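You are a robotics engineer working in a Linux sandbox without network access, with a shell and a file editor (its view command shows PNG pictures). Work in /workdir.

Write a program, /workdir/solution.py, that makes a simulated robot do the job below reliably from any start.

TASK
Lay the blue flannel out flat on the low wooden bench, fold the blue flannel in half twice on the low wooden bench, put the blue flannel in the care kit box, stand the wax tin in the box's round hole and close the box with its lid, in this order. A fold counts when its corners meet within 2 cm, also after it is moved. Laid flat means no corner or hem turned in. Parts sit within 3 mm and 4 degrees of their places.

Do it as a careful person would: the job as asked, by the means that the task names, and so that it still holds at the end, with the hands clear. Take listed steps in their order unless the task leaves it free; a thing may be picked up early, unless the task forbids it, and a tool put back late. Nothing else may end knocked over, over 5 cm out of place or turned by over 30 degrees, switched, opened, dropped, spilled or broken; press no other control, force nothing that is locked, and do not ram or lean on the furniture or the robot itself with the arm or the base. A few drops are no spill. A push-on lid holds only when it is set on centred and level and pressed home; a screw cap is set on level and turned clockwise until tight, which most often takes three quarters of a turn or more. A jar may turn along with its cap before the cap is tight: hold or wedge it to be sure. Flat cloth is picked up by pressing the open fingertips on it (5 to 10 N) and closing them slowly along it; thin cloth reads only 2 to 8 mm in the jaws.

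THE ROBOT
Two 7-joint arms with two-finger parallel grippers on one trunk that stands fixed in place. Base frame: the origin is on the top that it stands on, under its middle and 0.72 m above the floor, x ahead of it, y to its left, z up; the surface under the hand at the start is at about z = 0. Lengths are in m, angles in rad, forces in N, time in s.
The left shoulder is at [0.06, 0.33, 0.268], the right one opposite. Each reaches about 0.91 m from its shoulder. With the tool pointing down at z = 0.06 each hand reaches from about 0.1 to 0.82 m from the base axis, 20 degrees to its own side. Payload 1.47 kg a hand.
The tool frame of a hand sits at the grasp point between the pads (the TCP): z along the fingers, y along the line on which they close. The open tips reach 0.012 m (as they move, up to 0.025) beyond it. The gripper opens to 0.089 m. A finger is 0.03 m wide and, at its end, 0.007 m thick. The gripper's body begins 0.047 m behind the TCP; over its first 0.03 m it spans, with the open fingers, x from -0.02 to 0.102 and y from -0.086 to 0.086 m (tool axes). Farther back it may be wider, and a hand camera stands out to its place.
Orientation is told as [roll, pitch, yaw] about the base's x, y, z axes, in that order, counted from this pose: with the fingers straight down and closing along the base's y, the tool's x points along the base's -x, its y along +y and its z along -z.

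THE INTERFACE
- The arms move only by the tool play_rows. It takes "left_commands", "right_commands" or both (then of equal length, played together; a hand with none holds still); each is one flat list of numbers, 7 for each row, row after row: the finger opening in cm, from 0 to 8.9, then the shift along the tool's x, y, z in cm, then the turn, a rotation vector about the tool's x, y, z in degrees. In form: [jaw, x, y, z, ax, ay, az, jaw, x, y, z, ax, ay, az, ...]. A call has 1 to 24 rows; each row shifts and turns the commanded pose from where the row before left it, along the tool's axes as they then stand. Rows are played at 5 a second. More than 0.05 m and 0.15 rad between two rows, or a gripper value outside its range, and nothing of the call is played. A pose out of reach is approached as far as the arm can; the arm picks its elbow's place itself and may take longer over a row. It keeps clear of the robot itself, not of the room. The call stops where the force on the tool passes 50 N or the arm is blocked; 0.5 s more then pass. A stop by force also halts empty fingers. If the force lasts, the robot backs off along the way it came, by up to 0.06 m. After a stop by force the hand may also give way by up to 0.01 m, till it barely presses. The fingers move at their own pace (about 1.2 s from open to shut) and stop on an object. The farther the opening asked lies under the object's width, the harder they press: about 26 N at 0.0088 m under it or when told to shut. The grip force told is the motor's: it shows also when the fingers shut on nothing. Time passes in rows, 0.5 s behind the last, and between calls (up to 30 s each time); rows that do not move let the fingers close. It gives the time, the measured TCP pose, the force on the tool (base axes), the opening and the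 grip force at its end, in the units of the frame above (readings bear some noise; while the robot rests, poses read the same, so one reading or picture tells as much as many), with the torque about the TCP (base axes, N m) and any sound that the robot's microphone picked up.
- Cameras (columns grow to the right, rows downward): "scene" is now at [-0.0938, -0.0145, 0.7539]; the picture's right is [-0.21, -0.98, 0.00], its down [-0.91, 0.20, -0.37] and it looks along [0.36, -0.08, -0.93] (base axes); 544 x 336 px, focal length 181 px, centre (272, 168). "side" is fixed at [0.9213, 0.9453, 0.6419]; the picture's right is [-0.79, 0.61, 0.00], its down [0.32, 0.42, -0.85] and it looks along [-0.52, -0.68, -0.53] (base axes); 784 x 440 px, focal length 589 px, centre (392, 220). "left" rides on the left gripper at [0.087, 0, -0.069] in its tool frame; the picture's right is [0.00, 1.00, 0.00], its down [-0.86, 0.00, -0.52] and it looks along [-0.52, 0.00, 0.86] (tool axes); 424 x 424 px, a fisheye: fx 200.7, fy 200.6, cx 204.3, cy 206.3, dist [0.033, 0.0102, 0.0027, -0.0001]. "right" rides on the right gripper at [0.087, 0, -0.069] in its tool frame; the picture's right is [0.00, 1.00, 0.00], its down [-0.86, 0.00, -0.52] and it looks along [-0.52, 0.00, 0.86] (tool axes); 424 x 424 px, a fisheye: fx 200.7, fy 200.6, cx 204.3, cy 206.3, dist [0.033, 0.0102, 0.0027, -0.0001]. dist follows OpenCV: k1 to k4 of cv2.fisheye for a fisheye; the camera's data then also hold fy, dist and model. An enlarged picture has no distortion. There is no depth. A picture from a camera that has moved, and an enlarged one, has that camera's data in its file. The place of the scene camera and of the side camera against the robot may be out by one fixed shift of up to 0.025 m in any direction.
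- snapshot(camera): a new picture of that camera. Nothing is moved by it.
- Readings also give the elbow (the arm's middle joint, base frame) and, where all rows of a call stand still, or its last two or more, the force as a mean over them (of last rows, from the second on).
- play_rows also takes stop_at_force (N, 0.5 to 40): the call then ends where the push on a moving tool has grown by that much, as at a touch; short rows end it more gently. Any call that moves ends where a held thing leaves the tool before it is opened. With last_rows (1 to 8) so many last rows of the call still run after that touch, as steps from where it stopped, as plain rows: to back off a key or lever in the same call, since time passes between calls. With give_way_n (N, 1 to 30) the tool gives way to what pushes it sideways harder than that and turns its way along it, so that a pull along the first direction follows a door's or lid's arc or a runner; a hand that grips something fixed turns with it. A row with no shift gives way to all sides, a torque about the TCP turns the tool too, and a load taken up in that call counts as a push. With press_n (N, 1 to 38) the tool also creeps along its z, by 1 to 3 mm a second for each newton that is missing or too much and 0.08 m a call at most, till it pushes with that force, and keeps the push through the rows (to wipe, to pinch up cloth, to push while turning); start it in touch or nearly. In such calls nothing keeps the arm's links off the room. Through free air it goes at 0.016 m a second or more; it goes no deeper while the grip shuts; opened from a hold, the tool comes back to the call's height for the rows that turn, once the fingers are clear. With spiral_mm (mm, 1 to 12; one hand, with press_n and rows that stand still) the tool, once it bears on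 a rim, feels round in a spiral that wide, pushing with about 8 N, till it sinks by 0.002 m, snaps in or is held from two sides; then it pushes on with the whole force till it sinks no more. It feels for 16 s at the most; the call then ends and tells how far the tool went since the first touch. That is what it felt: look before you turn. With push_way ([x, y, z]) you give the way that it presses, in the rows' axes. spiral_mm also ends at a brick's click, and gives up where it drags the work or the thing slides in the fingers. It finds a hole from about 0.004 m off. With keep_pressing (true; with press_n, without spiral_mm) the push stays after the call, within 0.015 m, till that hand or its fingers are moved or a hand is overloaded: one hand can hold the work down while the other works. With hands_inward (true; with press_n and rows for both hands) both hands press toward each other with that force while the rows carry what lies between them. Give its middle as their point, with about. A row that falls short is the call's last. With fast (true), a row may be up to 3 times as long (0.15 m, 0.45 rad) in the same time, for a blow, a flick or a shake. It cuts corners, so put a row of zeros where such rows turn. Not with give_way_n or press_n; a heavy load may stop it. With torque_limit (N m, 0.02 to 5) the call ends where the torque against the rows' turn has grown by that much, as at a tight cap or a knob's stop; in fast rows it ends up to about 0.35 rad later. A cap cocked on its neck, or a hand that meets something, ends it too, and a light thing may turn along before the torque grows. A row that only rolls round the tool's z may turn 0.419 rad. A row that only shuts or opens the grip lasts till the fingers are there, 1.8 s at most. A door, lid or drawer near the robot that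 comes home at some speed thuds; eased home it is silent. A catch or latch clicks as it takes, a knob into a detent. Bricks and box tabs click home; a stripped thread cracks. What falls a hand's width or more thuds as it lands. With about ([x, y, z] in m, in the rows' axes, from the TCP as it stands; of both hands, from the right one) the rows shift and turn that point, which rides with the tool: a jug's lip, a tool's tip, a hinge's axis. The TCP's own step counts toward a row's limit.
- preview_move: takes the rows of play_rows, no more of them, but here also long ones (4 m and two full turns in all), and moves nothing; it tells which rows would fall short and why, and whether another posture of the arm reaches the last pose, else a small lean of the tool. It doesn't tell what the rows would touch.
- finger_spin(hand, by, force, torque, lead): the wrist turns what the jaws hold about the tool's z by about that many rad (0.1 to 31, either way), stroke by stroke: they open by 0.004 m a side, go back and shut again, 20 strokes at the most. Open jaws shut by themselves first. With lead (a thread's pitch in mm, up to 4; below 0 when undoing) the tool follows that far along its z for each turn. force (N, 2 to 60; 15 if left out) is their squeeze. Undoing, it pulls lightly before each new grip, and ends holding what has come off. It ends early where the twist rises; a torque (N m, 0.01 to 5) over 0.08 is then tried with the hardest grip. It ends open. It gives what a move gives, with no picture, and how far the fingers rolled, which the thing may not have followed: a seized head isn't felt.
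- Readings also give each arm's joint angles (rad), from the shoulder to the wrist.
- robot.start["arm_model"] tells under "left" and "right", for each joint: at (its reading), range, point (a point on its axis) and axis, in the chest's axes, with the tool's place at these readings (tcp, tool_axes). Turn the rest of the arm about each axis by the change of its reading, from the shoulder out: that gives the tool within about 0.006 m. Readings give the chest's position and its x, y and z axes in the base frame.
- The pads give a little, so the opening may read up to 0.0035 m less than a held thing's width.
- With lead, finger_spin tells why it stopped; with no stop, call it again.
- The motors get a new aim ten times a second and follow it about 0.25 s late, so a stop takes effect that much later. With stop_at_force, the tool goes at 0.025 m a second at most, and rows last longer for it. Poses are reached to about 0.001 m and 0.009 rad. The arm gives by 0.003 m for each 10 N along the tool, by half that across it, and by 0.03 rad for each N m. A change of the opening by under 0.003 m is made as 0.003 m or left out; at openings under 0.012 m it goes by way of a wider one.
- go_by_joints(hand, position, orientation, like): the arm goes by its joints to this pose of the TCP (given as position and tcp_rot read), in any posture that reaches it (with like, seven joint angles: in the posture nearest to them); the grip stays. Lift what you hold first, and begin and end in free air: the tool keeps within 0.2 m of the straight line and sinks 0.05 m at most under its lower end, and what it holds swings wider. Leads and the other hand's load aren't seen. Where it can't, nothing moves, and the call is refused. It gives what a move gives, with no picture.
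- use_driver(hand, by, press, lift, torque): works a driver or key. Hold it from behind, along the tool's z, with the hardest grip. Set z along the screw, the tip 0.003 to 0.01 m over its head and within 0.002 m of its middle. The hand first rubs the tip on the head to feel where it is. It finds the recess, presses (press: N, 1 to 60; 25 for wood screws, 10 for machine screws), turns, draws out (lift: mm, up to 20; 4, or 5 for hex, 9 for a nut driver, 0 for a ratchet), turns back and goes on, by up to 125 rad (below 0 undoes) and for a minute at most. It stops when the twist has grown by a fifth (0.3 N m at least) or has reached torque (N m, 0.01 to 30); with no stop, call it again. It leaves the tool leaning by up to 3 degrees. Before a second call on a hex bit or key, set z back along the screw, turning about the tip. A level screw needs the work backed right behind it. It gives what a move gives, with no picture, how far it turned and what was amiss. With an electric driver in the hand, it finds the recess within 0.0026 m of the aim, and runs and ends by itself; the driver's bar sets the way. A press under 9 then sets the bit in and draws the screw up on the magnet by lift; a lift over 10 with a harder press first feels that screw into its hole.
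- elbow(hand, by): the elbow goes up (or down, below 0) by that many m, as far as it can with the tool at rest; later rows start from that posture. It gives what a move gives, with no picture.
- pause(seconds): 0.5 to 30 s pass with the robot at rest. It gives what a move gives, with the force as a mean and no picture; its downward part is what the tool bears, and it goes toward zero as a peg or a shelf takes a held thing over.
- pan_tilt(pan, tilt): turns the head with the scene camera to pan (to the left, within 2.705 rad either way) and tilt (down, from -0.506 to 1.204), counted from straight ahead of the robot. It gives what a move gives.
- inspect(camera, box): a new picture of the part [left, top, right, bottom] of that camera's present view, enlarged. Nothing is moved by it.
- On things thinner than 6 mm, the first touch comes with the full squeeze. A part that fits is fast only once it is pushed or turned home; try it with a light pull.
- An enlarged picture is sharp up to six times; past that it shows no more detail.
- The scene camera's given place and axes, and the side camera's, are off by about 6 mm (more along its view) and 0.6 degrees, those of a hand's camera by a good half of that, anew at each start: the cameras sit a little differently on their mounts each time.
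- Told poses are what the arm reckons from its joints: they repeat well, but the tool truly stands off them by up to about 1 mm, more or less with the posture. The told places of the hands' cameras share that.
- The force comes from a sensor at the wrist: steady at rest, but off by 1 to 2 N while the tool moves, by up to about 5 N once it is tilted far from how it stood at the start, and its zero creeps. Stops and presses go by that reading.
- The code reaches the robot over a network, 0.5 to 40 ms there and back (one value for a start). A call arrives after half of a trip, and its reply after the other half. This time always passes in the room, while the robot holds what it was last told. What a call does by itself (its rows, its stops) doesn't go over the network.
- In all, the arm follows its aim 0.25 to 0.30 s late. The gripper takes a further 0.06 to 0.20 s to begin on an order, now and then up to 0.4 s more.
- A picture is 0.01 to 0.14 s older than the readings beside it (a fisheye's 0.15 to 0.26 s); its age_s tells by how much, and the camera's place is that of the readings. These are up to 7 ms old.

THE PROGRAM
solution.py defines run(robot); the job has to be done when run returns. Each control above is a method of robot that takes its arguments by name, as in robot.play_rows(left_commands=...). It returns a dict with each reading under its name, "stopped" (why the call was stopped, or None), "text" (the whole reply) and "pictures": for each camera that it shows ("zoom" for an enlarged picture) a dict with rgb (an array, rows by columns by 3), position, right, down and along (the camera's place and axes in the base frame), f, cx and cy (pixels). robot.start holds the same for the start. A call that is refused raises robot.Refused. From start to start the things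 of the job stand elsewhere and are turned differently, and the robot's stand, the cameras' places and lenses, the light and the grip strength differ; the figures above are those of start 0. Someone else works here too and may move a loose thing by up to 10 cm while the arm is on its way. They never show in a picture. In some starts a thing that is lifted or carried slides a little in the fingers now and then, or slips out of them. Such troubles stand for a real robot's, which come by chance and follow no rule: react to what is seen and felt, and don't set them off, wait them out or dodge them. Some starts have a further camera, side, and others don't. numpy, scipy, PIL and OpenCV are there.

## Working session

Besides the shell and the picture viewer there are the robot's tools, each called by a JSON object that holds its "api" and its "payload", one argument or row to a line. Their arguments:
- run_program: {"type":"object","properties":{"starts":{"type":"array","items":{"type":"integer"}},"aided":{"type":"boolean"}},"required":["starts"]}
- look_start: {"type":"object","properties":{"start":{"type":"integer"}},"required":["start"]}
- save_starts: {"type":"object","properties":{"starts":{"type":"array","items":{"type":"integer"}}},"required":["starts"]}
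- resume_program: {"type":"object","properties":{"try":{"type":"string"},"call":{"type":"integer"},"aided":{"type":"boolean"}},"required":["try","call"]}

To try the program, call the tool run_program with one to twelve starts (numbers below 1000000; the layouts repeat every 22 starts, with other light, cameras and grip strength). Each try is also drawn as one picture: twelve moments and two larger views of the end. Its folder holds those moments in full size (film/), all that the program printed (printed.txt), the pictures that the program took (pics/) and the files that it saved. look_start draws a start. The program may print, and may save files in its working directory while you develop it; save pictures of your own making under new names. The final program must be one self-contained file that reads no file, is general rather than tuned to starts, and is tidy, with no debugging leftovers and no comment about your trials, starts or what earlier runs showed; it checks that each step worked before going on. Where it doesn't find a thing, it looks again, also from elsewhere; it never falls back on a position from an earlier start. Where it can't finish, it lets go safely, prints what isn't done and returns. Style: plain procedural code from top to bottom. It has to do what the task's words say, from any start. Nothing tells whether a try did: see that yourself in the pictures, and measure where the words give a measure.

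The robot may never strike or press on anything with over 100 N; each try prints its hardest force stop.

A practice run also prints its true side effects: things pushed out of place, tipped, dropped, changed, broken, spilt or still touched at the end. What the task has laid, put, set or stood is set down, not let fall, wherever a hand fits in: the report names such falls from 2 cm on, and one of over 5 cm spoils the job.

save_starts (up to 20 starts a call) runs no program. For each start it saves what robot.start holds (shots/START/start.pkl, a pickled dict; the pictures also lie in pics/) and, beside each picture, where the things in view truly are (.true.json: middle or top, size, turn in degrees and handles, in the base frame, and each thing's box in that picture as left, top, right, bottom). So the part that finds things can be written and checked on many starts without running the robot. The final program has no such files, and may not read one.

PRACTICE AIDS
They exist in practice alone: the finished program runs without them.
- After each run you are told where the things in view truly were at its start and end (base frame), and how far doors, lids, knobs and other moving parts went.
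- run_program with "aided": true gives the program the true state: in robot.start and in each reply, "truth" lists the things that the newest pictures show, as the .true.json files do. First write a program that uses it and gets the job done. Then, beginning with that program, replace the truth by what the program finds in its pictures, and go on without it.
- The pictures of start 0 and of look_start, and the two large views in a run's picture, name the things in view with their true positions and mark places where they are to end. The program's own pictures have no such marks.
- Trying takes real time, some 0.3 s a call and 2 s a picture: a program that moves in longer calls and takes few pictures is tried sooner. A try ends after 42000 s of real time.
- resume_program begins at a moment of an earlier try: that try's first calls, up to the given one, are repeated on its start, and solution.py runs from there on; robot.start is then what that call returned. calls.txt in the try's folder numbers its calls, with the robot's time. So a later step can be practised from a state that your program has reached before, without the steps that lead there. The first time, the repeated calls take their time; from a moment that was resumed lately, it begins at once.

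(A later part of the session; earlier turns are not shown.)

```bash
cd /workdir; cat src/motion.py src/plan.py
```

```text
# ---------------------------------------------------------------- moving
# A pose is [x, y, z, yaw, lean x, lean y, opening]: the place of the shut fingertips, the unwrapped turn about the
# vertical, a lean as a level rotation vector, and the finger opening.

STILL = np.array([0.003, 0.003, 0.003, 0.02, 0.02, 0.02])


def call(name, **arguments):
    try:
        reply = getattr(ROBOT["robot"], name)(**arguments)
    except ROBOT["robot"].Refused as refusal:
        raise Trouble("refused: %s" % refusal)
    ROBOT.update(reply)
    note_call(name)
    return reply


def other(hand):
    return HANDS[hand == "left"]


def heading(angle):
    return np.stack([np.cos(angle), np.sin(angle)], -1)


def angle_of(v):
    return np.arctan2(v[..., 1], v[..., 0])


def wrap(angle, period=2 * np.pi):
    return (angle + period / 2) % period - period / 2


def left_of(v):
    return np.stack([-v[..., 1], v[..., 0]], -1)


def pose(xy, z, yaw, jaw, toward=(0.0, 0.0)):
    """toward: the level direction that the wrist leans to, as long as the lean in rad."""
    xy, toward = np.asarray(xy, float), np.asarray(toward)
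    return np.stack(np.broadcast_arrays(xy[..., 0], xy[..., 1], z, yaw, -toward[..., 1], toward[..., 0], jaw), -1)


def toward_of(p):
    return -left_of(p[..., 4:6])


def tool_axes(p):
    return (Rot.from_rotvec([p[4], p[5], 0]) * Rot.from_euler("z", p[3])).as_matrix() @ FINGERS_DOWN


def pose_of(tip, axes, about, jaw):
    """The pose of fingertips with these tool axes, its yaw within half a turn of about."""
    lean = np.cross([0, 0, 1.0], -axes[:, 2])
    lean = unit(lean) * np.arctan2(np.linalg.norm(lean), -axes[2, 2])
    upright = Rot.from_rotvec(-lean).as_matrix() @ axes @ FINGERS_DOWN
    return np.r_[tip, about + wrap(angle_of(upright[:2, 0]) - about), lean[:2], jaw]


def measured(hand):
    axes = Rot.from_euler("xyz", ROBOT[hand + "_tcp_rot"]).as_matrix() @ FINGERS_DOWN
    tip = np.array(ROBOT[hand + "_position"]) + TIP * axes[:, 2]
    wrist = ROBOT[hand + "_joint angles"][6] * (1 if hand == "left" else -1)
    return pose_of(tip, axes, angle_of(tip[:2] - SHOULDER[hand]) - np.pi + wrist, JAW[hand])


def width(hand):
    return ROBOT[hand + "_grip_width"]


def holds(hand):
    return JAW[hand] == 0 and width(hand) > 0.0008


def must(stopped):
    if stopped:
        raise Trouble(stopped)


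def changed(p, xy=None, z=None, yaw=None, jaw=None, toward=None):
    return pose(p[:2] if xy is None else xy, p[2] if z is None else z, p[3] if yaw is None else yaw,
                p[6] if jaw is None else jaw, toward_of(p) if toward is None else toward)


def play(tracks, **options):
    """Plays rows of poses, one list for each hand that moves."""
    rows = {}
    for hand, track in tracks.items():
        track = [measured(hand)] + list(track)
        axes = [tool_axes(p) for p in track]
        tcp = [p[:3] - TIP * a[:, 2] for p, a in zip(track, axes)]
        rows[hand] = [[np.clip(track[k + 1][6], 0, OPEN) * 100, *(axes[k].T @ (tcp[k + 1] - tcp[k]) * 100),
                       *Rot.from_matrix(axes[k].T @ axes[k + 1]).as_rotvec(degrees=True)] for k in range(len(track) - 1)]
    for first in range(0, len(rows[hand]), 24):
        part = {hand: np.round(r[first:first + 24], 4) for hand, r in rows.items()}
        reply = call("play_rows", **{hand + "_commands": r.ravel().tolist() for hand, r in part.items()}, **options)
        JAW.update({hand: r[-1, 0] / 100 for hand, r in part.items()})
        if reply["stopped"]:
            log("stopped", reply["stopped"])
            return reply["stopped"]
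    for hand, track in tracks.items():
        if np.linalg.norm((measured(hand) - track[-1])[:3]) > 0.012 and "press_n" not in options:
            log("fell short", hand, track[-1], reply["text"])
            return "the %s hand fell short" % hand
    return None


def move(paths, step=0.04, turn=0.13, jaw_step=1.0, rest=0, **options):
    """Moves one hand or both through the given poses in straight lines; tells why it was stopped, if it was."""
    paths = {hand: np.vstack([measured(hand), path]) for hand, path in paths.items()}
    tracks = {hand: [] for hand in paths}
    steps = np.broadcast_to(step, len(next(iter(paths.values()))) - 1)
    for k, length in enumerate(steps):
        count = 1
        for path in paths.values():
            d = path[k + 1] - path[k]
            count = max(count, np.linalg.norm(d[:3]) / length, np.linalg.norm(d[3:6]) / turn, abs(d[6]) / jaw_step)
        count = int(np.ceil(count - 1e-6))
        for hand, path in paths.items():
            tracks[hand] += list(np.linspace(path[k], path[k + 1], count + 1)[1:])
    return play({hand: track + track[-1:] * rest for hand, track in tracks.items()}, **options)


def segment_gap(a, b, c, d):
    """Distance between the segments ab and cd; below zero where they cross."""
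    def to_segment(p, s, t):
        along = np.clip(((p - s) * (t - s)).sum(-1) / (((t - s) ** 2).sum(-1) + 1e-12), 0, 1)
        return np.linalg.norm(p - s - along[..., None] * (t - s), axis=-1)
    gap = np.minimum(np.minimum(to_segment(a, c, d), to_segment(b, c, d)), np.minimum(to_segment(c, a, b), to_segment(d, a, b)))
    crossing = (cross(b - a, c - a) * cross(b - a, d - a) < 0) & (cross(d - c, a - c) * cross(d - c, b - c) < 0)
    return np.where(crossing, -gap, gap)


def reach_room(hand, xy, leaning=0.0):
    """How far inside its working range a hand is at this place: upright, or reaching that much farther by leaning."""
    out = np.linalg.norm(xy - SHOULDER[hand], axis=-1)
    return np.min([0.71 + leaning - out, out - 0.25, np.linalg.norm(xy - SHOULDER[other(hand)], axis=-1) - 0.19, np.linalg.norm(xy, axis=-1) - 0.16], 0)


def pair_room(left, right):
    apart = segment_gap(SHOULDER["left"], left, SHOULDER["right"], right) - 0.10
    return np.minimum(np.minimum(reach_room("left", left), reach_room("right", right)), apart)


def hand_balls(hand, p):
    """Balls that enclose a hand and its forearm: centres and radii."""
    linkage = 0.025 + p[6] / 2
    local = np.array([[0, 0, -0.015, 0.02], [0, linkage, -0.06, 0.02], [0, -linkage, -0.06, 0.02], [0, 0.02, -0.1, 0.04],
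                      [0, -0.02, -0.1, 0.04], [0, 0.02, -0.14, 0.04], [0, -0.02, -0.14, 0.04], [0, 0, -0.2, 0.047], [0, 0, -0.26, 0.05],
                      [0.094, 0, -0.11, 0.025], [0.06, 0, -0.135, 0.015], [-0.036, 0, -0.125, 0.023]])
    centres = p[:3] + local[:, :3] @ tool_axes(p).T
    back = np.r_[SHOULDER[hand], 0.55] - centres[8]
    forearm = centres[8] + np.outer([0.076, 0.15, 0.22, 0.29], unit(back))
    return np.vstack([centres, forearm]), np.r_[local[:, 3], [0.058] * 4]


def hands_gap(left, right):
    (a, ra), (b, rb) = hand_balls("left", left), hand_balls("right", right)
    return (np.linalg.norm(a[:, None] - b[None], axis=-1) - ra[:, None] - rb[None]).min()


def way_gap(left, right):
    """The least gap between the hands along two paths that are followed together."""
    return min(hands_gap(a, b) for k in range(len(left) - 1)
               for a, b in zip(np.linspace(left[k], left[k + 1], 9), np.linspace(right[k], right[k + 1], 9)))


def wrist_turn(hand, p):
    """About how far the last joint is turned from its middle in a pose."""
    out = p[..., :2] - SHOULDER[hand]
    return p[..., 3] - angle_of(out) + np.pi - 1.6 * cross(out, toward_of(p)) / np.linalg.norm(out, axis=-1)


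def wrist_room(hand, path):
    """How far the wrist stays from the ends of its turn along a path."""
    return 3.05 - np.abs(wrist_turn(hand, np.asarray(path))).max()


def leaned(hand, p):
    """The pose with the wrist leaned toward the shoulder as far as the reach asks."""
    out = p[:2] - SHOULDER[hand]
    short = np.linalg.norm(out) - (0.056 + np.sqrt(0.649**2 - (p[2] + 0.004) ** 2))
    return p if short <= 0 else changed(p, toward=-unit(out) * min(short / 0.24, 0.6))


def within_reach(hand, p):
    wrist = p[:3] - 0.325 * tool_axes(p)[:, 2]
    return np.hypot(np.linalg.norm(wrist[:2] - SHOULDER[hand]) - 0.076, wrist[2] - 0.321) < 0.645


def turned(path, by):
    return np.asarray(path) + [0, 0, 0, by, 0, 0, 0]


def best_turn(hand, path, period=np.pi):
    """The path with the hand turned by whole periods so that the wrist has room and least to turn."""
    now = measured(hand)[3]
    choices = [turned(path, k * period) for k in range(-8, 9)]
    return min(choices, key=lambda c: abs(np.atleast_2d(c)[0, 3] - now) - 30 * min(wrist_room(hand, c) - 0.4, 0))


def best_turns(paths):
    """As best_turn for two hands, which also have to keep clear of each other; None where they can't. A hand that holds
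    something stays turned as it is."""
    choices = {hand: [c for c in (turned(paths[hand], k * np.pi) for k in ([0] if holds(hand) else range(-5, 6))) if wrist_room(hand, c) > 0.1]
               for hand in HANDS}
    best, least = None, np.inf
    for left, right in product(choices["left"], choices["right"]):
        gap = way_gap(left, right)
        cost = -300 * min(gap - 0.025, 0) + sum(abs(c[0, 3] - measured(hand)[3]) - 20 * min(wrist_room(hand, c) - 0.4, 0)
                                                for hand, c in zip(HANDS, (left, right)))
        if gap > 0.004 and cost < least:
            best, least = {"left": left, "right": right}, cost
    return best


def within_turn(hand, xy, yaw):
    toward = angle_of(xy - SHOULDER[hand])
    return np.clip(yaw, toward - 5.6, toward - 0.65)


def parked(hand):
    xy, now = SHOULDER[hand] + 0.33 * heading(-0.6 if hand == "right" else 0.45), measured(hand)
    return pose(xy, 0.2, within_turn(hand, xy, now[3]), now[6])


def arc(hand, start, end):
    """About the poses that a hand passes when its joints turn evenly from one pose to the other."""
    path, out = np.linspace(start, end, 12), np.array([start[:2], end[:2]]) - SHOULDER[hand]
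    path[:, :2] = SHOULDER[hand] + np.linspace(*np.linalg.norm(out, axis=1), 12)[:, None] * heading(np.linspace(*angle_of(out), 12))
    return path


def go(hand, p):
    """Brings a hand to a pose by its joints, with the elbow above the line from the shoulder to the hand."""
    if (np.abs(p - measured(hand))[:6] < STILL).all() and abs(ROBOT[hand + "_joint angles"][2]) < 0.2:
        return
    axes, out, sign = tool_axes(p), angle_of(p[:2] - SHOULDER[hand]), -1 if hand == "left" else 1
    try:
        stopped = call("go_by_joints", hand=hand, position=(p[:3] - TIP * axes[:, 2]).tolist(),
                       orientation=Rot.from_matrix(axes @ FINGERS_DOWN).as_euler("xyz").tolist(),
                       like=[sign * out, 0.1, 0, 2.1, 0, 0.9, sign * (out - p[3] - np.pi)])["stopped"]
    except Trouble as refusal:
        log("refused", hand, p, refusal)
        STAT.append("refused")
        stopped = move({hand: arc(hand, measured(hand), changed(p, jaw=JAW[hand]))[1:]})
    if stopped:
        raise Trouble("the %s hand was stopped on its way: %s" % (hand, stopped))


def route_gap(route):
    """The least gap between the hands when they go to these poses one after the other."""
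    at, least = {hand: measured(hand) for hand in HANDS}, np.inf
    for hand, goal in route:
        for at[hand] in arc(hand, at[hand], goal)[1:]:
            least = min(least, hands_gap(at["left"], at["right"]))
    return least


def travel(goals):
    """Brings hands to new poses, well above the bench and clear of each other. An empty hand that has no goal steps aside."""
    goals = {**{hand: parked(hand) for hand in HANDS if not holds(hand)}, **goals}
    legs, aside = list(goals.items()), [(hand, parked(hand)) for hand in goals]
    routes = [before + after for before in ([], aside[:1], aside[1:], aside, aside[::-1]) for after in (legs, legs[::-1])]
    now = {hand: measured(hand) for hand in HANDS}
    last = hands_gap(*({**now, **goals}[hand] for hand in HANDS))
    route = max(routes, key=lambda route: min(route_gap(route), 0.03, last - 0.002))
    if route_gap(route) < min(0.0, hands_gap(now["left"], now["right"]) - 0.002):
        raise Trouble("the hands would meet")
    for hand, goal in route:
        go(hand, goal)


def picture(camera, box=None):
    reply = call("snapshot", camera=camera) if box is None else call("inspect", camera=camera, box=[int(v) for v in box])
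    pic = dict(reply["pictures"][camera if box is None else "zoom"], camera=camera)
    note_picture(pic)
    return pic


def enlarged(pic, points):
    """A new, enlarged picture of the part of a camera's present view that holds these points."""
    uv = project(pic, points)
    size = np.clip(np.ptp(uv, axis=0).max(), 72, 420)
    corner = np.clip((uv.min(0) + uv.max(0) - size) / 2, 0, 423 - size)
    return picture(pic["camera"], [*corner, *(corner.astype(int) + int(size))])


def look_pose(hand, xy, height, yaw, ahead=None, aside=0.0):
    """The pose that holds the hand's camera at this height with the place that far ahead of it and to its left, or as near
    to that as the robot's own body allows."""
    ahead = 0.13 * height if ahead is None else ahead
    xy = xy + (0.087 - ahead) * heading(yaw) - aside * left_of(heading(yaw))
    for post, least in ((np.zeros(2), 0.17), (SHOULDER[other(hand)], 0.23), (SHOULDER[hand], 0.25)):
        xy = post + unit(xy - post) * max(np.linalg.norm(xy - post), least)
    return leaned(hand, pose(xy, height - 0.094, within_turn(hand, xy, yaw), OPEN))


def look_from(hand, p):
    travel({hand: p})
    play({hand: [changed(measured(hand), jaw=OPEN)]})
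    return picture(hand)


def look_down(xy, height, yaw=None, **offsets):
    """A picture from the left hand above a place."""
    xy = np.asarray(xy, float)[:2]
    yaw = within_turn("left", xy, measured("left")[3] if yaw is None else yaw)
    return look_from("left", look_pose("left", xy, height, yaw, **offsets))

# ---------------------------------------------------------------- where to work

def rectangle(centre, yaw, size):
    """Corners, counter-clockwise."""
    a, b = heading(yaw) * size[0] / 2, left_of(heading(yaw)) * size[1] / 2
    return np.asarray(centre)[..., None, :2] + np.stack([a + b, b - a, -a - b, a - b], -2)


def outside(shape, other):
    """How far the points of other lie beyond the best-parting edge of a convex, counter-clockwise shape."""
    edges = np.roll(shape, -1, -2) - shape
    edges = edges / np.linalg.norm(edges, axis=-1, keepdims=True)
    return cross(other[..., None, :, :] - shape[..., :, None, :], edges[..., :, None, :]).min(-1).max(-1)


def inside(shape, other):
    """How far all points of other lie within a convex, counter-clockwise shape."""
    edges = np.roll(shape, -1, 0) - shape
    return (cross(edges[:, None], other[..., None, :, :] - shape[:, None]) / np.linalg.norm(edges, axis=1)[:, None]).min((-2, -1))


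def shapes_gap(a, b):
    return np.maximum(outside(a, b), outside(b, a))


def footprint(name):
    return rectangle(AT[name], AT[name][2], BOX)


def things():
    """The outlines of all that stands on the bench but the flannel."""
    return [footprint("box"), footprint("lid"), rectangle(AT["tin"], 0, (2 * TIN_RADIUS,) * 2), rectangle((0, 0), 0, (0.18, 0.12)),
            *(rectangle(SHOULDER[hand], 0, (0.13, 0.13)) for hand in HANDS)]


def clearance(shapes):
    """How far convex shapes stay from the things on the bench, and inside the part of it that those things mark out."""
    bench = cv2.convexHull(np.vstack(things()).astype(np.float32))[:, 0].astype(float)
    return np.min([0.02 + inside(bench, shapes)] + [shapes_gap(shapes, thing) for thing in things()], 0)


def finger_room(p):
    """The gap between the fingers of a hand that stands on the bench and the things on it."""
    return min(shapes_gap(rectangle(p, p[3], (0.03, p[6] + 0.02)), thing) for thing in things())


def point_gaps(points, shape):
    """How far each point lies outside a convex, counter-clockwise shape."""
    return outside(shape, points[..., None, :])


def places(yaws):
    """A grid of places in front of the robot, each with all these directions."""
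    x, y, yaw = (g.ravel() for g in np.meshgrid(np.arange(0.24, 0.56, 0.01), np.arange(-0.3, 0.31, 0.01), yaws))
    return np.stack([x, y], 1), heading(yaw)


def work_place(trailing):
    """Where to lay the flannel: its middle and the direction from the right hand to the left. trailing is +1 where the
    flannel is to lie to the left of that direction, else -1."""
    centre, along = places(np.radians(np.arange(0, 181, 7.5)))
    across = along * SIDE / 2
    ahead = left_of(across)
    front, rear = (1.3, 1.0) if trailing > 0 else (1.0, 1.3)
    room = clearance(centre[:, None] + np.stack([across + front * ahead, front * ahead - across, -across - rear * ahead, across - rear * ahead], 1))
    back = trailing * ahead
    arms = np.min([pair_room(centre + 0.9 * across + k * back, centre - 0.9 * across + k * back) for k in (1.5, -0.9)], 0)
    for hand, sign in zip(HANDS, (1, -1)):
        arms = np.minimum(arms, 0.665 - np.linalg.norm(centre + 0.9 * sign * across + 1.5 * back - SHOULDER[hand], axis=1))
    best = (np.minimum(room, arms + 0.015) + 0.1 * np.minimum(arms, 0.05) + 0.1 * np.minimum(room, 0.05)).argmax()
    log("work place", centre[best], along[best], "room", room[best], "arms", arms[best])
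    return centre[best], along[best]


def drag_end(hand, anchor, start):
    """Where a hand can drag the flannel to, away from the anchor, so that it trails over free bench within the other hand's reach."""
    way = heading(np.radians(np.arange(0, 360, 5)))
    end, tail, side = anchor + 0.37 * way, anchor + 0.1 * way, 0.07 * left_of(way)
    room = clearance(np.stack([end + side, tail + side, tail - side, end - side], 1))
    arms = pair_room(end, tail) if hand == "left" else pair_room(tail, end)
    best = (np.minimum(np.minimum(room, arms), 0.03) - 0.05 * np.linalg.norm(end - start, axis=1)).argmax()
    log("drag end", hand, anchor, end[best], room[best], arms[best])
    return end[best]


def spun(vectors, turn):
    vectors = np.asarray(vectors)
    return vectors[..., :1] * heading(turn) + vectors[..., 1:] * left_of(heading(turn))


def arm_room(paths, period):
    """The room for both arms and wrists along paths, given by stop and by choice. The hands may be turned by whole periods."""
    rooms = [pair_room(*(paths[hand][..., :2] + 0.3 * toward_of(paths[hand]) for hand in HANDS)).min(0)]
    for hand, path in paths.items():
        turns = wrist_turn(hand, path)
        rooms.append(0.12 * (2.85 - np.ptp(turns, axis=0) / 2 - np.abs(wrap((turns.max(0) + turns.min(0)) / 2, period))))
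    return np.min(rooms, 0)


def side_by_side(ends, across):
    """The grips for the second fold, at the two long edges of the doubled flannel. The hands turn their cameras away from
    each other and lean outward, so that the pads' outer corners bear on the edges."""
    return {hand: pose(ends[hand] - 0.017 * sign * across, 0.012, angle_of(-sign * across), 0.045, 0.25 * sign * across) for hand, sign in zip(HANDS, (1, -1))}


def second_room(middle, across):
    """The room for the grips of the second fold; across leads from the right hand to the left."""
    grips = side_by_side({"left": middle + SIDE / 4 * across, "right": middle - SIDE / 4 * across}, across)
    return arm_room({hand: grip[None] for hand, grip in grips.items()}, 2 * np.pi)


def before_second(middle, way):
    """How well a first fold that lies here suits the second."""
    return np.minimum(np.maximum(second_room(middle, way), second_room(middle, -way)), 0.025)


def way_into_box():
    """The middle of the felt, and the way to it over the box's near wall."""
    forward = heading(AT["box"][2])
    return AT["box"][:2] - 0.035 * left_of(forward), forward * np.sign(forward @ AT["box"][:2])


def before_box(middle, way):
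    """How well a second fold that lies here suits being drawn into the box by its crease."""
    felt, forward = way_into_box()
    return 0.15 * np.minimum(((felt - 0.17 * forward - middle) * way).sum(-1), 0.08) + 0.015 * way @ forward


def crease_ahead(grips):
    """How far ahead of the middle of a fold the fingertips lay it down: the gathered ridge lies down beyond them."""
    return SIDE / 4 + 0.0145 - grips["left"][6] / 2


def landing_place(grips, landing, outlook):
    """Where to lay a fold down: its middle, the way from there to its crease, and how far the hands turn meanwhile."""
    pivot, across = (grips["left"][:2] + grips["right"][:2]) / 2, grips["left"][:2] - grips["right"][:2]
    turns = angle_of(across) + np.radians(np.arange(-67.5, 68, 7.5))
    middle, way = places(np.r_[turns - np.pi / 2, turns + np.pi / 2])
    turn, length = wrap(angle_of(left_of(way)) - angle_of(across), np.pi), np.linalg.norm(across) + 0.03
    paths = {hand: np.array([np.broadcast_to(grip, (len(turn), 7))] + [
        pose(middle + (crease_ahead(grips) - behind) * way + spun(grip[:2] - pivot, turn), z, grip[3] + turn, 0, spun(toward_of(grip), turn) + tip * way)
        for behind, z, tip in (landing[0], (-0.03, 0.01, landing[-1][2]))]) for hand, grip in grips.items()}
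    rooms = np.array([clearance(rectangle(middle - 0.01 * way, angle_of(way), (0.2, length))),
                      shapes_gap(rectangle(middle + 0.1 * way, angle_of(way), (0.14, length)), footprint("box")),
                      arm_room(paths, 2 * np.pi if length < 0.2 else np.pi)])
    best = (2 * np.minimum(rooms.min(0), 0.02) + 0.1 * np.minimum(rooms, 0.06).sum(0) + outlook(middle, way) - 0.003 * np.abs(turn)).argmax()
    log("landing", middle[best], "way %.0f turn %.0f" % (np.degrees(angle_of(way[best])), np.degrees(turn[best])), rooms[:, best], outlook(middle[best], way[best]).round(3))
    return middle[best], way[best], turn[best]
```

```bash
cd /workdir; cat src/clothact.py
```

```text
# ---------------------------------------------------------------- gripping the flannel

def come_down(grips):
    """From above onto the flannel, ready to stop at anything hard."""
    must(move({hand: changed(grip, z=0.05) for hand, grip in grips.items()}, jaw_step=0.02))
    if move(grips, step=0.01, stop_at_force=12):
        must(move(grips, step=0.005, stop_at_force=12))


def squeeze(tracks, press):
    """Presses the open fingertips on the cloth and shuts them along it."""
    if play({hand: track[:1] * 2 + track for hand, track in tracks.items()}, press_n=press):
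        play({hand: [changed(measured(hand), jaw=min(p[6], width(hand))) for p in track] for hand, track in tracks.items()}, press_n=press)
    for _ in range(2):
        if min(ROBOT[hand + "_grasp_force"] for hand in tracks) < 15:
            call("pause", seconds=0.6)
    note_bite(tracks)


def pinch(hand, grip):
    come_down({hand: grip})
    squeeze({hand: list(np.linspace(grip, changed(grip, jaw=0), 5))}, 7)


def with_opening(p, jaw):
    """The pose with another opening and the fingertips as high as before: wide open, the fingers reach less far."""
    return np.r_[p[:3] + tool_axes(p)[:, 2] * np.interp(jaw, (0.04, 0.06, 0.075, OPEN), (0, 0.004, 0.008, 0.013)), p[3:6], jaw]


def levelled(grips):
    """Presses the open fingertips on the cloth; returns the grips rolled so that both fingers of each hand bear alike."""
    free = {hand: np.array(ROBOT[hand + "_torque"]) for hand in grips}
    for _ in range(2):
        play({hand: [with_opening(grip, grip[6])] * 4 for hand, grip in grips.items()}, press_n=7)
        twist = {hand: (ROBOT[hand + "_torque"] - free[hand])[:2] @ heading(grip[3]) for hand, grip in grips.items()}
        log("twist", twist)
        grips = {hand: tipped(grip, -left_of(heading(grip[3])), 0.04 * twist[hand]) for hand, grip in grips.items()}
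    return grips


def gather(grips):
    """Pushes the flannel up into a ridge between the fingertips."""
    come_down({hand: with_opening(grip, grip[6]) for hand, grip in grips.items()})
    rows = round(max(grip[6] for grip in grips.values()) / 0.01)
    squeeze({hand: [with_opening(grip, jaw) for jaw in (*np.linspace(grip[6], 0.013, rows), 0)] for hand, grip in levelled(grips).items()}, 7)


def scoop(hand, grip, inward):
    """One finger holds the layers down while the other pushes their edge up against it."""
    jaws = list(np.arange(grip[6], 0.0125, -0.005)) + [0.0, 0.0]
    shut = [0.0] + [grip[6] - max(jaw, 0.007) for jaw in jaws[:-1]]
    come_down({hand: grip})
    squeeze({hand: [changed(grip, xy=grip[:2] + inward * by / 2, jaw=jaw) for jaw, by in zip(jaws, shut)]}, 8)


def let_go(hands, opening=0.04, press=3):
    """Opens the fingers while they press, which flattens what they held, and draws the hands up."""
    jaws = [0, 0, 0, *np.linspace(0.0133, opening, round(opening / 0.013))]
    play({hand: [with_opening(measured(hand), jaw) for jaw in jaws] for hand in hands}, press_n=press)
    up = {hand: [changed(measured(hand), z=0.035, jaw=opening), leaned(hand, changed(measured(hand), z=0.1, jaw=opening, toward=(0, 0)))] for hand in hands}
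    if move(up, step=[0.015, 0.04]):
        must(move(up, step=[0.015, 0.04]))


def free_hands():
    """Sets down whatever the hands hold, opens them and raises them, away from the other arm's shoulder."""
    for hand in sorted(HANDS, key=lambda hand: np.linalg.norm(measured(hand)[:2] - SHOULDER[other(hand)])):
        if holds(hand) and not holds(other(hand)):
            move({hand: changed(measured(hand), z=0.007)}, step=0.02, stop_at_force=5)
        if JAW[hand] == 0:
            move({hand: changed(measured(hand), jaw=width(hand) + 0.025)}, rest=2)
        p = measured(hand)
        out = p[:2] - SHOULDER[other(hand)]
        if p[2] < 0.09 or np.linalg.norm(out) < 0.22:
            clear = changed(p, xy=p[:2] + unit(out) * max(0.26 - np.linalg.norm(out), 0), z=max(p[2], 0.12), toward=(0, 0))
            move({hand: leaned(hand, clear)}, step=0.02, stop_at_force=20)


# ---------------------------------------------------------------- laying the flannel flat
# A corner has its point, its two hems, and a side: which of them leads to the corner that the other hand takes.

def carried(p, pivot, to, turn):
    """A pose after the flannel has been turned about the pivot and brought with it to another place."""
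    return np.r_[to + spun(p[:2] - pivot, turn), p[2], p[3] + turn, spun(p[4:6], turn), p[6]]


def carried_corner(corner, to):
    """A gripped corner as it lies when the hand has gone on to another pose."""
    grip, turn = corner["grip"], to[3] - corner["grip"][3]
    return dict(corner, grip=to, point=to[:2] + spun(corner["point"] - grip[:2], turn), hems=spun(corner["hems"], turn))


def with_grip(corner, misses):
    """The corner with a grip across a hem, the outer finger just off the cloth and the inner one clear of folds. After a
    miss it is the other hem, after more the bite is wider."""
    side, wider = corner["side"], 0.01 * min(misses // 2, 2)
    side ^= int(corner["runs"][1 - side] < min(40, corner["runs"][side])) ^ misses % 2
    hem = corner["hems"][side]
    return dict(corner, grip=pose(corner["point"] + 0.013 * hem + (V["inset"] + wider / 2) * left_of(hem) * (1 - 2 * side), 0.007, angle_of(hem), 0.04 + wider))


def dragged(hand, corner, anchor):
    """The hand's pose when it has dragged a gripped corner away from the anchor."""
    end = drag_end(hand, anchor, corner["grip"][:2])
    return pose(end, 0.02, corner["grip"][3] + wrap(angle_of(anchor - end) - angle_of(corner["hems"].sum(0))), 0)


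def spread_plan(corners, first, held):
    """The paths of both hands till the flannel lies at the work place, or None. The first hand brings its corner to held
    before the other takes its own."""
    trailing = 1 - 2 * corners["right"]["side"]
    centre, along = work_place(trailing)
    back = trailing * left_of(along)
    line = centre - back * (SIDE / 2 - 0.012)
    taken = {**corners, first: carried_corner(corners[first], held)}
    across = unit(taken["left"]["grip"][:2] - taken["right"]["grip"][:2])
    paths = {}
    for hand, sign in zip(HANDS, (1, -1)):
        grip, hem = taken[hand]["grip"], taken[hand]["hems"][taken[hand]["side"]]
        yaw = grip[3] + wrap(angle_of(-sign * across) - angle_of(hem)) + wrap(angle_of(along) - angle_of(across))
        taking = [corners[hand]["grip"], held, held] if hand == first else [changed(grip, z=ABSENT), changed(grip, z=0.1), grip]
        paths[hand] = taking + [changed(grip, xy=grip[:2] - 0.008 * sign * across, z=0.12, jaw=0),
                                pose(line + 0.36 * back + 0.115 * sign * along, 0.275, yaw, 0), pose(line + 0.135 * sign * along, 0.01, yaw, 0)]
    paths = best_turns(paths)
    return paths and {"paths": paths, "centre": centre, "along": along, "back": back, "line": line}


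def take_corner(hand, grip):
    """Tells whether the fingers got a sound bite."""
    travel({hand: changed(grip, z=0.1)})
    pinch(hand, grip)
    if 0.0018 < width(hand) < 0.012:
        return True
    let_go([hand], grip[6])
    return False


def first_corner(view, misses):
    """Chooses two neighbouring corners. Returns the hand that takes the surer one, the corners, the plan, and whether the
    second has to be looked for again once the first has been pulled."""
    found, outline = corners_around("left", view["outline"])
    lid_gaps = point_gaps(outline, footprint("lid"))
    under_lid = lid_gaps.min() < 0.012
    for doubt, a, b in neighbours(found, outline)[:8]:
        for corners in sorted(({"left": a, "right": b}, {"left": b, "right": a}), key=lambda c: -pair_room(c["left"]["point"], c["right"]["point"])):
            corners = {hand: with_grip(corner, misses) for hand, corner in corners.items()}
            room = {hand: min(finger_room(corner["grip"]) - 0.002, reach_room(hand, corner["point"], 0.04) + 0.02) for hand, corner in corners.items()}
            first = min(HANDS, key=lambda hand: corners[hand]["doubt"] + 100 * (room[hand] < 0) + 3.5 * (hand == "right")
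                        + 8 * (under_lid and np.linalg.norm(corners[hand]["point"] - outline[lid_gaps.argmin()]) < 0.12))
            if room[first] < 0 or corners[first]["doubt"] > 4.5:
                continue
            grip, away = corners[first]["grip"], corners[first]["grip"][:2] - corners[other(first)]["grip"][:2]
            if not under_lid and room[other(first)] > 0 and doubt < 6.5 and pair_room(corners["left"]["point"], corners["right"]["point"]) > -0.06:
                for pull in np.maximum(np.array([0.14, 0.18, 0.21, 0.24]) - np.linalg.norm(away), 0):
                    held = changed(grip, xy=grip[:2] + unit(away) * pull, z=0.012, jaw=0)
                    plan = finger_room(held) > 0 and spread_plan(corners, first, held)
                    if plan:
                        note_pair(corners, first, held)
                        return first, corners, plan, pull > 0.045
            tail = lid_gaps.argmin() if under_lid else np.linalg.norm(outline - grip[:2], axis=1).argmax()
            held = dragged(first, corners[first], outline[tail])
            moved = carried_corner(corners[first], held)
            hem = unit(moved["hems"].sum(0) + moved["hems"][moved["side"]])
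            corners[other(first)] = with_grip({"point": moved["point"] + 0.28 * hem, "hems": np.array([-hem, -hem]), "runs": (0, 0), "side": 1 - moved["side"]}, 0)
            plan = spread_plan(corners, first, held)
            log("pair", doubt, first, corners, held, bool(plan))
            if plan:
                note_pair(corners, first, held)
                return first, corners, plan, True
    raise Trouble("no corner can be taken")


def second_corner(first, corner, near, misses):
    """Looks with the free hand for the neighbour of the corner that the first hand holds."""
    hand, choices = other(first), []
    for found, side in product(corners_around(hand, rectangle(near, 0, (0.21, 0.21)))[0], (0, 1)):
        chord = corner["point"] - found["point"]
        misfit = max(np.linalg.norm(chord) - 0.305, 0) * 200 + max(0.23 - np.linalg.norm(chord), 0) * 20 + 2.5 * (1 - found["hems"][side] @ unit(chord))
        choices.append((found["doubt"] + misfit + 10 * min(np.linalg.norm(found["point"] - near), 0.1) + (side == corner["side"]), dict(found, side=side)))
    for (doubt, found), more in product(sorted(choices, key=lambda choice: choice[0]), (0, 1)):
        if doubt < 8 and np.linalg.norm(corner["point"] - found["point"]) > 0.12:
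            corners = {first: dict(corner, side=1 - found["side"]), hand: with_grip(found, misses + more)}
            plan = finger_room(corners[hand]["grip"]) > 0.002 and reach_room(hand, found["point"], 0.04) > -0.02 and spread_plan(corners, first, corner["grip"])
            log("second", doubt, corners[hand], bool(plan))
            if plan:
                note_pair(corners, first, corner["grip"])
                return corners, plan
    raise Trouble("no second corner can be taken")


def trail(hand, end):
    """Lays what hangs from one hand out in a line, from above the anchor to the end."""
    must(move({hand: [leaned(hand, changed(end, xy=hanging_anchor(hand), z=0.3)), end]}, step=0.035))
    AT["flannel"] = (hanging_anchor(hand) + end[:2]) / 2


def hanging_anchor(hand):
    return work_place(-1)[0] + np.array([0.04, -0.17] if hand == "left" else [0.0, 0.19])


def pull_taut(plan):
    """Moves the raised hands apart till the hem between them pulls; returns half their distance."""
    tops, along = {hand: path[4] for hand, path in plan["paths"].items()}, plan["along"]
    middle, pulls = (tops["left"][:2] + tops["right"][:2]) / 2, []
    for half in (0.11, 0.119, 0.125, 0.129, 0.132, 0.135, 0.1375, 0.14, 0.1425):
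        must(move({hand: leaned(hand, changed(tops[hand], xy=middle + sign * along * half)) for hand, sign in zip(HANDS, (1, -1))}))
        pulls.append((np.array(ROBOT["right_wrist_force"]) - ROBOT["left_wrist_force"])[:2] @ along / 2)
        if pulls[-1] > min(pulls[0], 0.3) + 0.6:
            break
    log("span", 2 * half, np.round(pulls, 2))
    STAT.append("span%.0f" % (2000 * half))
    return half - 0.002 * (pulls[-1] > 2)


def lay_out(plan):
    """Lifts the flannel by the two corners held and lays it down, its lower hem grazing the bench so that it trails."""
    paths, along, back = plan["paths"], plan["along"], plan["back"]
    must(move({hand: path[3] for hand, path in paths.items()}, step=0.025))
    if not all(map(holds, HANDS)):
        raise Trouble("a corner slipped out of the fingers")
    half = pull_taut(plan)
    spy("taut", np.r_[plan["line"] + 0.3 * back, 0.15], 0.32)
    must(move({hand: [leaned(hand, changed(paths[hand][5], xy=plan["line"] + back * behind + sign * along * half, z=z))
                      for behind, z in ((0.22, 0.237), (0.03, 0.022), (0, 0.007))] for hand, sign in zip(HANDS, (1, -1))}, step=0.03))
    let_go(HANDS)
    AT["flannel"] = plan["centre"]


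def spread(view, misses):
    """Takes the flannel by two neighbouring corners and lays it out. Where one slips, the other is kept."""
    first, corners, plan, look_again = first_corner(view, misses)
    path = plan["paths"][first]
    corner, near, misses = dict(corners[first], grip=path[0]), corners[other(first)]["point"], 0
    if not take_corner(first, path[0]):
        return False
    must(move({first: [changed(p, z=0.012 + 0.018 * look_again, jaw=0) for p in path[:2]] + [path[1]]}, step=0.025))
    for _ in range(4):
        if look_again:
            corners, plan = second_corner(first, carried_corner(corner, measured(first)), near, misses)
        hand, look_again, corner = other(first), True, dict(corner, side=corners[first]["side"])
        corners = {first: corner, hand: dict(corners[hand], grip=plan["paths"][hand][2])}
        near = corners[hand]["point"]
        if not take_corner(hand, corners[hand]["grip"]):
            misses += 1
            continue
        try:
            lay_out(plan)
            return True
        except Trouble:
            STAT.append("slip")
            if holds("left") == holds("right"):
                raise
        first = "left" if holds("left") else "right"
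        corner = corners[first]
        move({other(first): leaned(other(first), changed(measured(other(first)), z=max(measured(other(first))[2], 0.12), jaw=0.04))})
        travel({})
        end = dragged(first, carried_corner(corner, measured(first)), hanging_anchor(first))
        end[3] = within_turn(first, end[:2], end[3])
        trail(first, end)
        near = end[:2] + 0.26 * unit(hanging_anchor(first) - end[:2])
    raise Trouble("the flannel would not spread")


def shake_out(view):
    """Lifts the flannel by its top layer, so that its folds fall open, and lays it down in a line. It is taken near its
    outline, or in the middle if it is drawn out already."""
    spots = view["points"][cv2.distanceTransform(view["mask"], cv2.DIST_L2, 3) > 18][::7, :2]
    gaps = np.array([point_gaps(spots, thing) for thing in things()])
    gaps[0] = np.abs(gaps[0] + WALL / 2)
    room = np.minimum(gaps.min(0) - 0.035, 0.75 - np.linalg.norm(spots - SHOULDER["left"], axis=1))
    outward = np.sign(0.18 - cv2.minEnclosingCircle(view["outline"].astype(np.float32))[1])
    spot = spots[(outward * np.linalg.norm(spots - view["centre"], axis=1) + 10 * np.minimum(room, 0)).argmax()]
    grip = best_turn("left", leaned("left", pose(spot, 0.01, angle_of(spot - view["centre"]), 0.036)))
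    travel({"left": changed(grip, z=0.1)})
    pinch("left", grip)
    if not holds("left"):
        raise Trouble("the fingers caught nothing")
    must(move({"left": leaned("left", changed(grip, z=0.2, jaw=0))}, step=0.03))
    anchor = hanging_anchor("left")
    end = drag_end("left", anchor, anchor)
    yaw = within_turn("left", end, grip[3])
    must(move({"left": leaned("left", pose((anchor + end) / 2, 0.41, yaw, 0))}, rest=4))
    trail("left", pose(end, 0.008, yaw, 0))
    let_go(["left"])


def stroke(paths, press):
    """Draws the shut fingertips of both hands over the flannel; tells whether they had room to."""
    paths = all(paths.values()) and best_turns(paths)
    if not paths:
        return False
    travel({hand: leaned(hand, changed(path[0], z=0.08)) for hand, path in paths.items()})
    come_down({hand: path[0] for hand, path in paths.items()})
    play({hand: [path[0]] * 3 + list(np.linspace(path[0], path[1], 7)) for hand, path in paths.items()}, press_n=press)
    must(move({hand: [changed(measured(hand), z=0.04), leaned(hand, changed(measured(hand), z=0.1, jaw=0.04))] for hand in HANDS}))
    return True


def free_stretch(hand, start, way, length):
    """The ends of as much of a stroke as there is room for, or None."""
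    stops = [leaned(hand, pose(start + by * way, 0.007, angle_of(way) + np.pi / 2, 0)) for by in np.linspace(0, length, 25)]
    free = np.cumprod([finger_room(p) > 0.002 and reach_room(hand, p[:2], 0.06) > 0 for p in stops]).sum()
    return [stops[0], stops[free - 1]] if free else None


def smooth(view, done):
    """Strokes the two corners of a hem outward: of the shortest hem, and the next time of the opposite one. done holds
    the ways that the stroked hems faced."""
    corners = corners_of(view)
    lengths, outward = side_lengths(corners), [-left_of(unit(side)) for side in np.roll(corners, -1, 0) - corners]
    for k in np.argsort(outward @ done[-1] if len(done) % 2 else lengths):
        ends, paths = max(corners[[[k, (k + 1) % 4], [(k + 1) % 4, k]]], key=lambda ends: pair_room(*ends)), {}
        for hand, (end, far) in zip(HANDS, (ends, ends[::-1])):
            diagonal = unit(end - corners.mean(0))
            paths[hand] = free_stretch(hand, end - V["start"] * diagonal, unit(diagonal + V["hemward"] * unit(end - far)), V["start"] + 0.011 + 0.6 * (SIDE - lengths[k]))
        if stroke(paths, 4):
            STAT.append("hem%.0f " % (1000 * lengths[k]) + "/".join("%s%s:%.0f" % (h[0], corner_name(e), 1000 * np.linalg.norm(paths[h][1][:2] - paths[h][0][:2])) for h, e in zip(HANDS, ends)))
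            return done.append(outward[k])
    raise Trouble("no hem can be stroked")


def skew(view):
    """By how much the diagonal from the first corner is longer than the other."""
    corners = corners_of(view)
    return np.linalg.norm(corners[0] - corners[2]) - np.linalg.norm(corners[1] - corners[3])


def square_up(view):
    """Stretches the shorter diagonal: cloth gives on the bias, and the corners of a skewed square don't meet in a fold."""
    corners, k = corners_of(view), int(skew(view) > 0)
    pull = V["gain"] * abs(skew(view)) / 4 + V["slack"]
    for inset in (0.045, 0.065, 0.085):
        for ends in sorted(corners[[[k, k + 2], [k + 2, k]]], key=lambda ends: -pair_room(*ends)):
            ways = [unit(end - corners.mean(0)) for end in ends]
            if stroke({hand: free_stretch(hand, end - inset * way, way, pull) for hand, end, way in zip(HANDS, ends, ways)}, 5):
                STAT.append("diag %s%s in%.0f pull%.1f" % (corner_name(ends[0]), corner_name(ends[1]), 1000 * inset, 1000 * pull))
                return
    raise Trouble("the flannel can't be pulled square")


# ---------------------------------------------------------------- folding the flannel

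def tipped(p, way, angle):
    """The pose with the wrist tipped along way about the fingertips."""
    return pose_of(p[:3], Rot.from_rotvec(np.r_[left_of(way) * angle, 0]).as_matrix() @ tool_axes(p), p[3], p[6])


def leave_crease(hands, way, ahead, rise, opening):
    """Opens the fingers backward and draws the hands away forward, so that the crease lies down."""
    paths = {}
    for hand in hands:
        p = changed(measured(hand), jaw=0.016)
        closing = tool_axes(p)[:, 1]
        p[:3] -= 0.004 * closing * np.sign(closing[:2] @ way)
        away = changed(p, xy=p[:2] + ahead * way, z=p[2] + rise, jaw=opening)
        paths[hand] = [p, away, leaned(hand, changed(away, z=0.1, toward=(0, 0)))]
    must(move({hand: path[0] for hand, path in paths.items()}, rest=2))
    must(move({hand: path[1:] for hand, path in paths.items()}, step=[0.008, 0.03]))


def fold(grips, take, thick, tip, bias, outlook, creases):
    """Takes the flannel on the line of the fold, lifts it till both halves hang, and lays them down together with the
    hands tipped forward. The lower half goes round the outside of the bend and needs more length, so the grips lie a bias
    toward the upper. creases: the ways that the creases face which the flannel has already."""
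    opening = grips["left"][6]
    hang = (SIDE - opening) / 2
    landing = ((hang + 0.08, hang + 0.029, 0), (hang - 0.01, hang - 0.015, 0.3 * tip), (0.025, 0.019 + thick, tip), (0, 0.008 + thick, tip))
    middle, way, turn = landing_place(grips, landing, outlook)
    grips = {hand: changed(grip, xy=grip[:2] - bias * spun(way, -turn)) for hand, grip in grips.items()}
    pivot, crease, paths = (grips["left"][:2] + grips["right"][:2]) / 2, middle + crease_ahead(grips) * way, {}
    share = next((share for share in (1, 0.8, 0.6, 0.4, 0.2) if all(
        within_reach(hand, tipped(carried(grip, pivot, crease + 0.035 * way, turn), way, share * landing[-1][2])) for hand, grip in grips.items())), 0)
    STAT.append("way%.0f turn%.0f tip%.2f" % (np.degrees(angle_of(way)), np.degrees(turn), share * landing[-1][2]))
    for hand, grip in grips.items():
        down = [tipped(changed(carried(grip, pivot, crease - behind * way, turn), z=z, jaw=0), way, share * tip) for behind, z, tip in landing]
        top = changed(grip, z=down[0][2], jaw=0)
        path = np.array([top, carried(top, pivot, (pivot + crease - landing[0][0] * way) / 2, turn / 2)] + down)
        paths[hand] = np.vstack([grip, path])
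    paths = best_turns(paths)
    if paths is None:
        raise Trouble("the hands have no room to fold")
    log("fold paths", paths, way_gap(paths["left"], paths["right"]))
    travel({hand: changed(path[0], z=0.1) for hand, path in paths.items()})
    take({hand: path[0] for hand, path in paths.items()})
    spy("fold pinched", np.r_[pivot, 0.02], 0.17)
    AT["flannel"], AT["creases"] = middle, [spun(known, turn) for known in creases] + [way]
    must(move({hand: path[1:4] for hand, path in paths.items()}, step=0.025, rest=2))
    note_bite(paths)
    spy("fold top", np.mean([path[3][:3] for path in paths.values()], 0) - [0, 0, 0.08], 0.2)
    must(move({hand: path[4:] for hand, path in paths.items()}, step=0.02))
    spy("fold landed", np.r_[middle, 0.01], 0.18)
    leave_crease(HANDS, way, opening / 2 + 0.013, 0.006, 0.036)


def take_single(grips):
    gather(grips)
    note_gather(grips)
    if not all(0.0015 < width(hand) < 0.008 for hand in HANDS):
        let_go(HANDS, grips["left"][6], 7)
        raise Trouble("the fingers got a poor bite")


def take_double(grips, hem_hand):
    """Gathers both layers; a bite that is too thin holds only one, and one that is too thick is wedged and won't hold."""
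    for opening in V["opens"]:
        grips = {hand: changed(grip, jaw=opening) for hand, grip in grips.items()}
        STAT.append("\n   g%.0f" % (1000 * opening))
        gather(grips)
        note_gather(grips, hem_hand)
        if 0.0034 < width(hem_hand) < V["most"] and width(other(hem_hand)) > 0.003:
            return
        let_go(HANDS, opening, 7)
    raise Trouble("the fingers got a poor bite")


def fold_first(view):
    corners = corners_of(view)
    mids = (corners + np.roll(corners, -1, 0)) / 2
    k = max(range(4), key=lambda k: pair_room(mids[k], mids[k - 2]))
    along, grips = unit(mids[k] - mids[k - 2]), {}
    for hand, mid, sign in zip(HANDS, (mids[k], mids[k - 2]), (1, -1)):
        choices = [pose(mid - sign * inset * along, 0.007, angle_of(along), 0.045) for inset in (0.012, 0.02, 0.028, 0.036)]
        grips[hand] = max(choices, key=lambda grip: min(finger_room(grip), 0.006))
    fold(grips, take_single, 0.0015, 0.35, V["bias1"], before_second, [])


def edge_toward(view, out, shift=0):
    """The middle of the side of the folded flannel that faces about this way, on its very edge, and the side's normal."""
    corners = corners_of(view)
    sides = np.roll(corners, -1, 0) - corners
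    k = cross(out, sides / side_lengths(corners)[:, None]).argmax()
    mid, out = corners[k] + sides[k] / 2 + shift, -left_of(unit(sides[k]))
    d = view["outline"] - mid
    near = (np.abs(cross(out, d)) < 0.02) & (np.abs(d @ out) < 0.04)
    return mid + out * np.median(d[near] @ out), out


def fold_second(view):
    crease, hem = (edge_toward(view, sign * AT["creases"][0])[0] for sign in (1, -1))
    middle, across = (crease + hem) / 2, unit(hem - crease)
    hem_hand = "left" if second_room(middle, across) > second_room(middle, -across) else "right"
    STAT.append("hem %s" % hem_hand[0])
    grips = {hem_hand: pose(hem - 0.003 * across, 0.008, angle_of(-across), V["opens"][0]),
             other(hem_hand): pose(crease + 0.017 * across, 0.012, angle_of(across), V["opens"][0], -0.25 * across)}
    fold(grips, lambda grips: take_double(grips, hem_hand), 0.0034, V["tip"], V["bias2"], before_box, AT["creases"][:1])


def into_box(view):
    """Takes the folded flannel by its last crease and draws it low over the box's near wall onto the felt."""
    crease, out = edge_toward(view, AT["creases"][1])
    aside = -np.sign(left_of(out) @ AT["creases"][0]) * 0.015
    point, (felt, forward) = crease + aside * left_of(out), way_into_box()
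    grip = pose(point - (V["inside"] - 0.01) / 2 * out, 0.01, angle_of(out) + np.pi / 2, V["inside"] + 0.01, 0.07 * out)
    held = changed(grip, xy=point - 0.02 * out, z=0.04, jaw=0, toward=(0, 0))
    yaw = grip[3] + wrap(angle_of(forward) - angle_of(out))
    over = [leaned("left", pose(felt + aside * left_of(forward) + ahead * forward, z, yaw, 0))
            for ahead, z in ((-0.17, 0.035), (-0.135, 0.07), (-0.07, 0.07), (0.01, 0.05), (0.055, 0.016))]
    path = best_turn("left", [grip, held] + over)
    travel({"left": changed(path[0], z=0.1)})
    scoop("left", path[0], -out)
    must(move({"left": path[1]}, step=0.015, rest=2))
    note_bite(["left"])
    spy("scoop lifted", np.r_[point - 0.04 * out, 0.02], 0.12)
    if not holds("left"):
        raise Trouble("the fingers caught nothing")
    AT["flannel"], AT["creases"] = felt, [spun(way, yaw - grip[3]) for way in AT["creases"]]
    must(move({"left": path[2:]}, step=0.02))
    note_bite(["left"])
    spy("box landed", np.r_[felt, 0.03], 0.16)
    leave_crease(["left"], forward, 0.02, 0.025, 0.026)


def lies_in_box(view):
    return inside(rectangle(way_into_box()[0], AT["box"][2], (0.2, 0.2)), view["outline"]) > -0.003


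def pack_flannel():
    """Looks at the flannel and does the next thing that it needs, till it lies in the box, folded twice."""
    folds, expected, failures, spreads, misses, stroked, pulls, upset = -1, -1, 0, 0, 0, [], 0, False
    while ROBOT["clock"] < V["limit"] + 60 * (expected == 2):
        try:
            if upset:
                free_hands()
                find_things(sweep(0))
            view, upset = see_flannel((0.39, 0.39, 0.33, 0.26)[expected + 1]), False
            shown = folds_shown(view, len(stroked) > 2)
            cloth_stat(shown, view)
            if shown is None or shown > expected or (shown == 0 and len(stroked) < 2) or (shown == folds and failures > 3):
                shown = -1
            failures *= shown == folds
            folds, expected = shown, shown + 1
            if folds == 0 and abs(skew(view)) > 0.006 and pulls < 2:
                pulls, expected = pulls + 1, 0
                square_up(view)
            elif folds == 0:
                spreads, pulls = 0, 0
                fold_first(view)
            elif folds == 1:
                stroked = []
                fold_second(view)
            elif folds == 2:
                expected = 2
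                locate("box")
                if lies_in_box(view):
                    return
                into_box(view)
            elif view["area"] > (0.95 if stroked else 0.8) * SIDE**2 and squarely(view) and len(stroked) < 5 and failures < 2:
                smooth(view, stroked)
            elif spreads > (1 if view["area"] < 0.62 * SIDE**2 else 4) or misses > 4 or point_gaps(view["outline"], footprint("box")).min() < -0.02:
                spreads, misses, stroked = 0, 0, []
                STAT.append("shake")
                shake_out(view)
            else:
                spreads, stroked = spreads + 1, []
                spreads, misses, failures = (spreads, 0, 0) if spread(view, misses) else (spreads - 1, misses + 1, 0)
        except Trouble as trouble:
            note_trouble(trouble)
            failures, upset = failures + 1, True
    raise Trouble("the flannel would not lie as it should")
```

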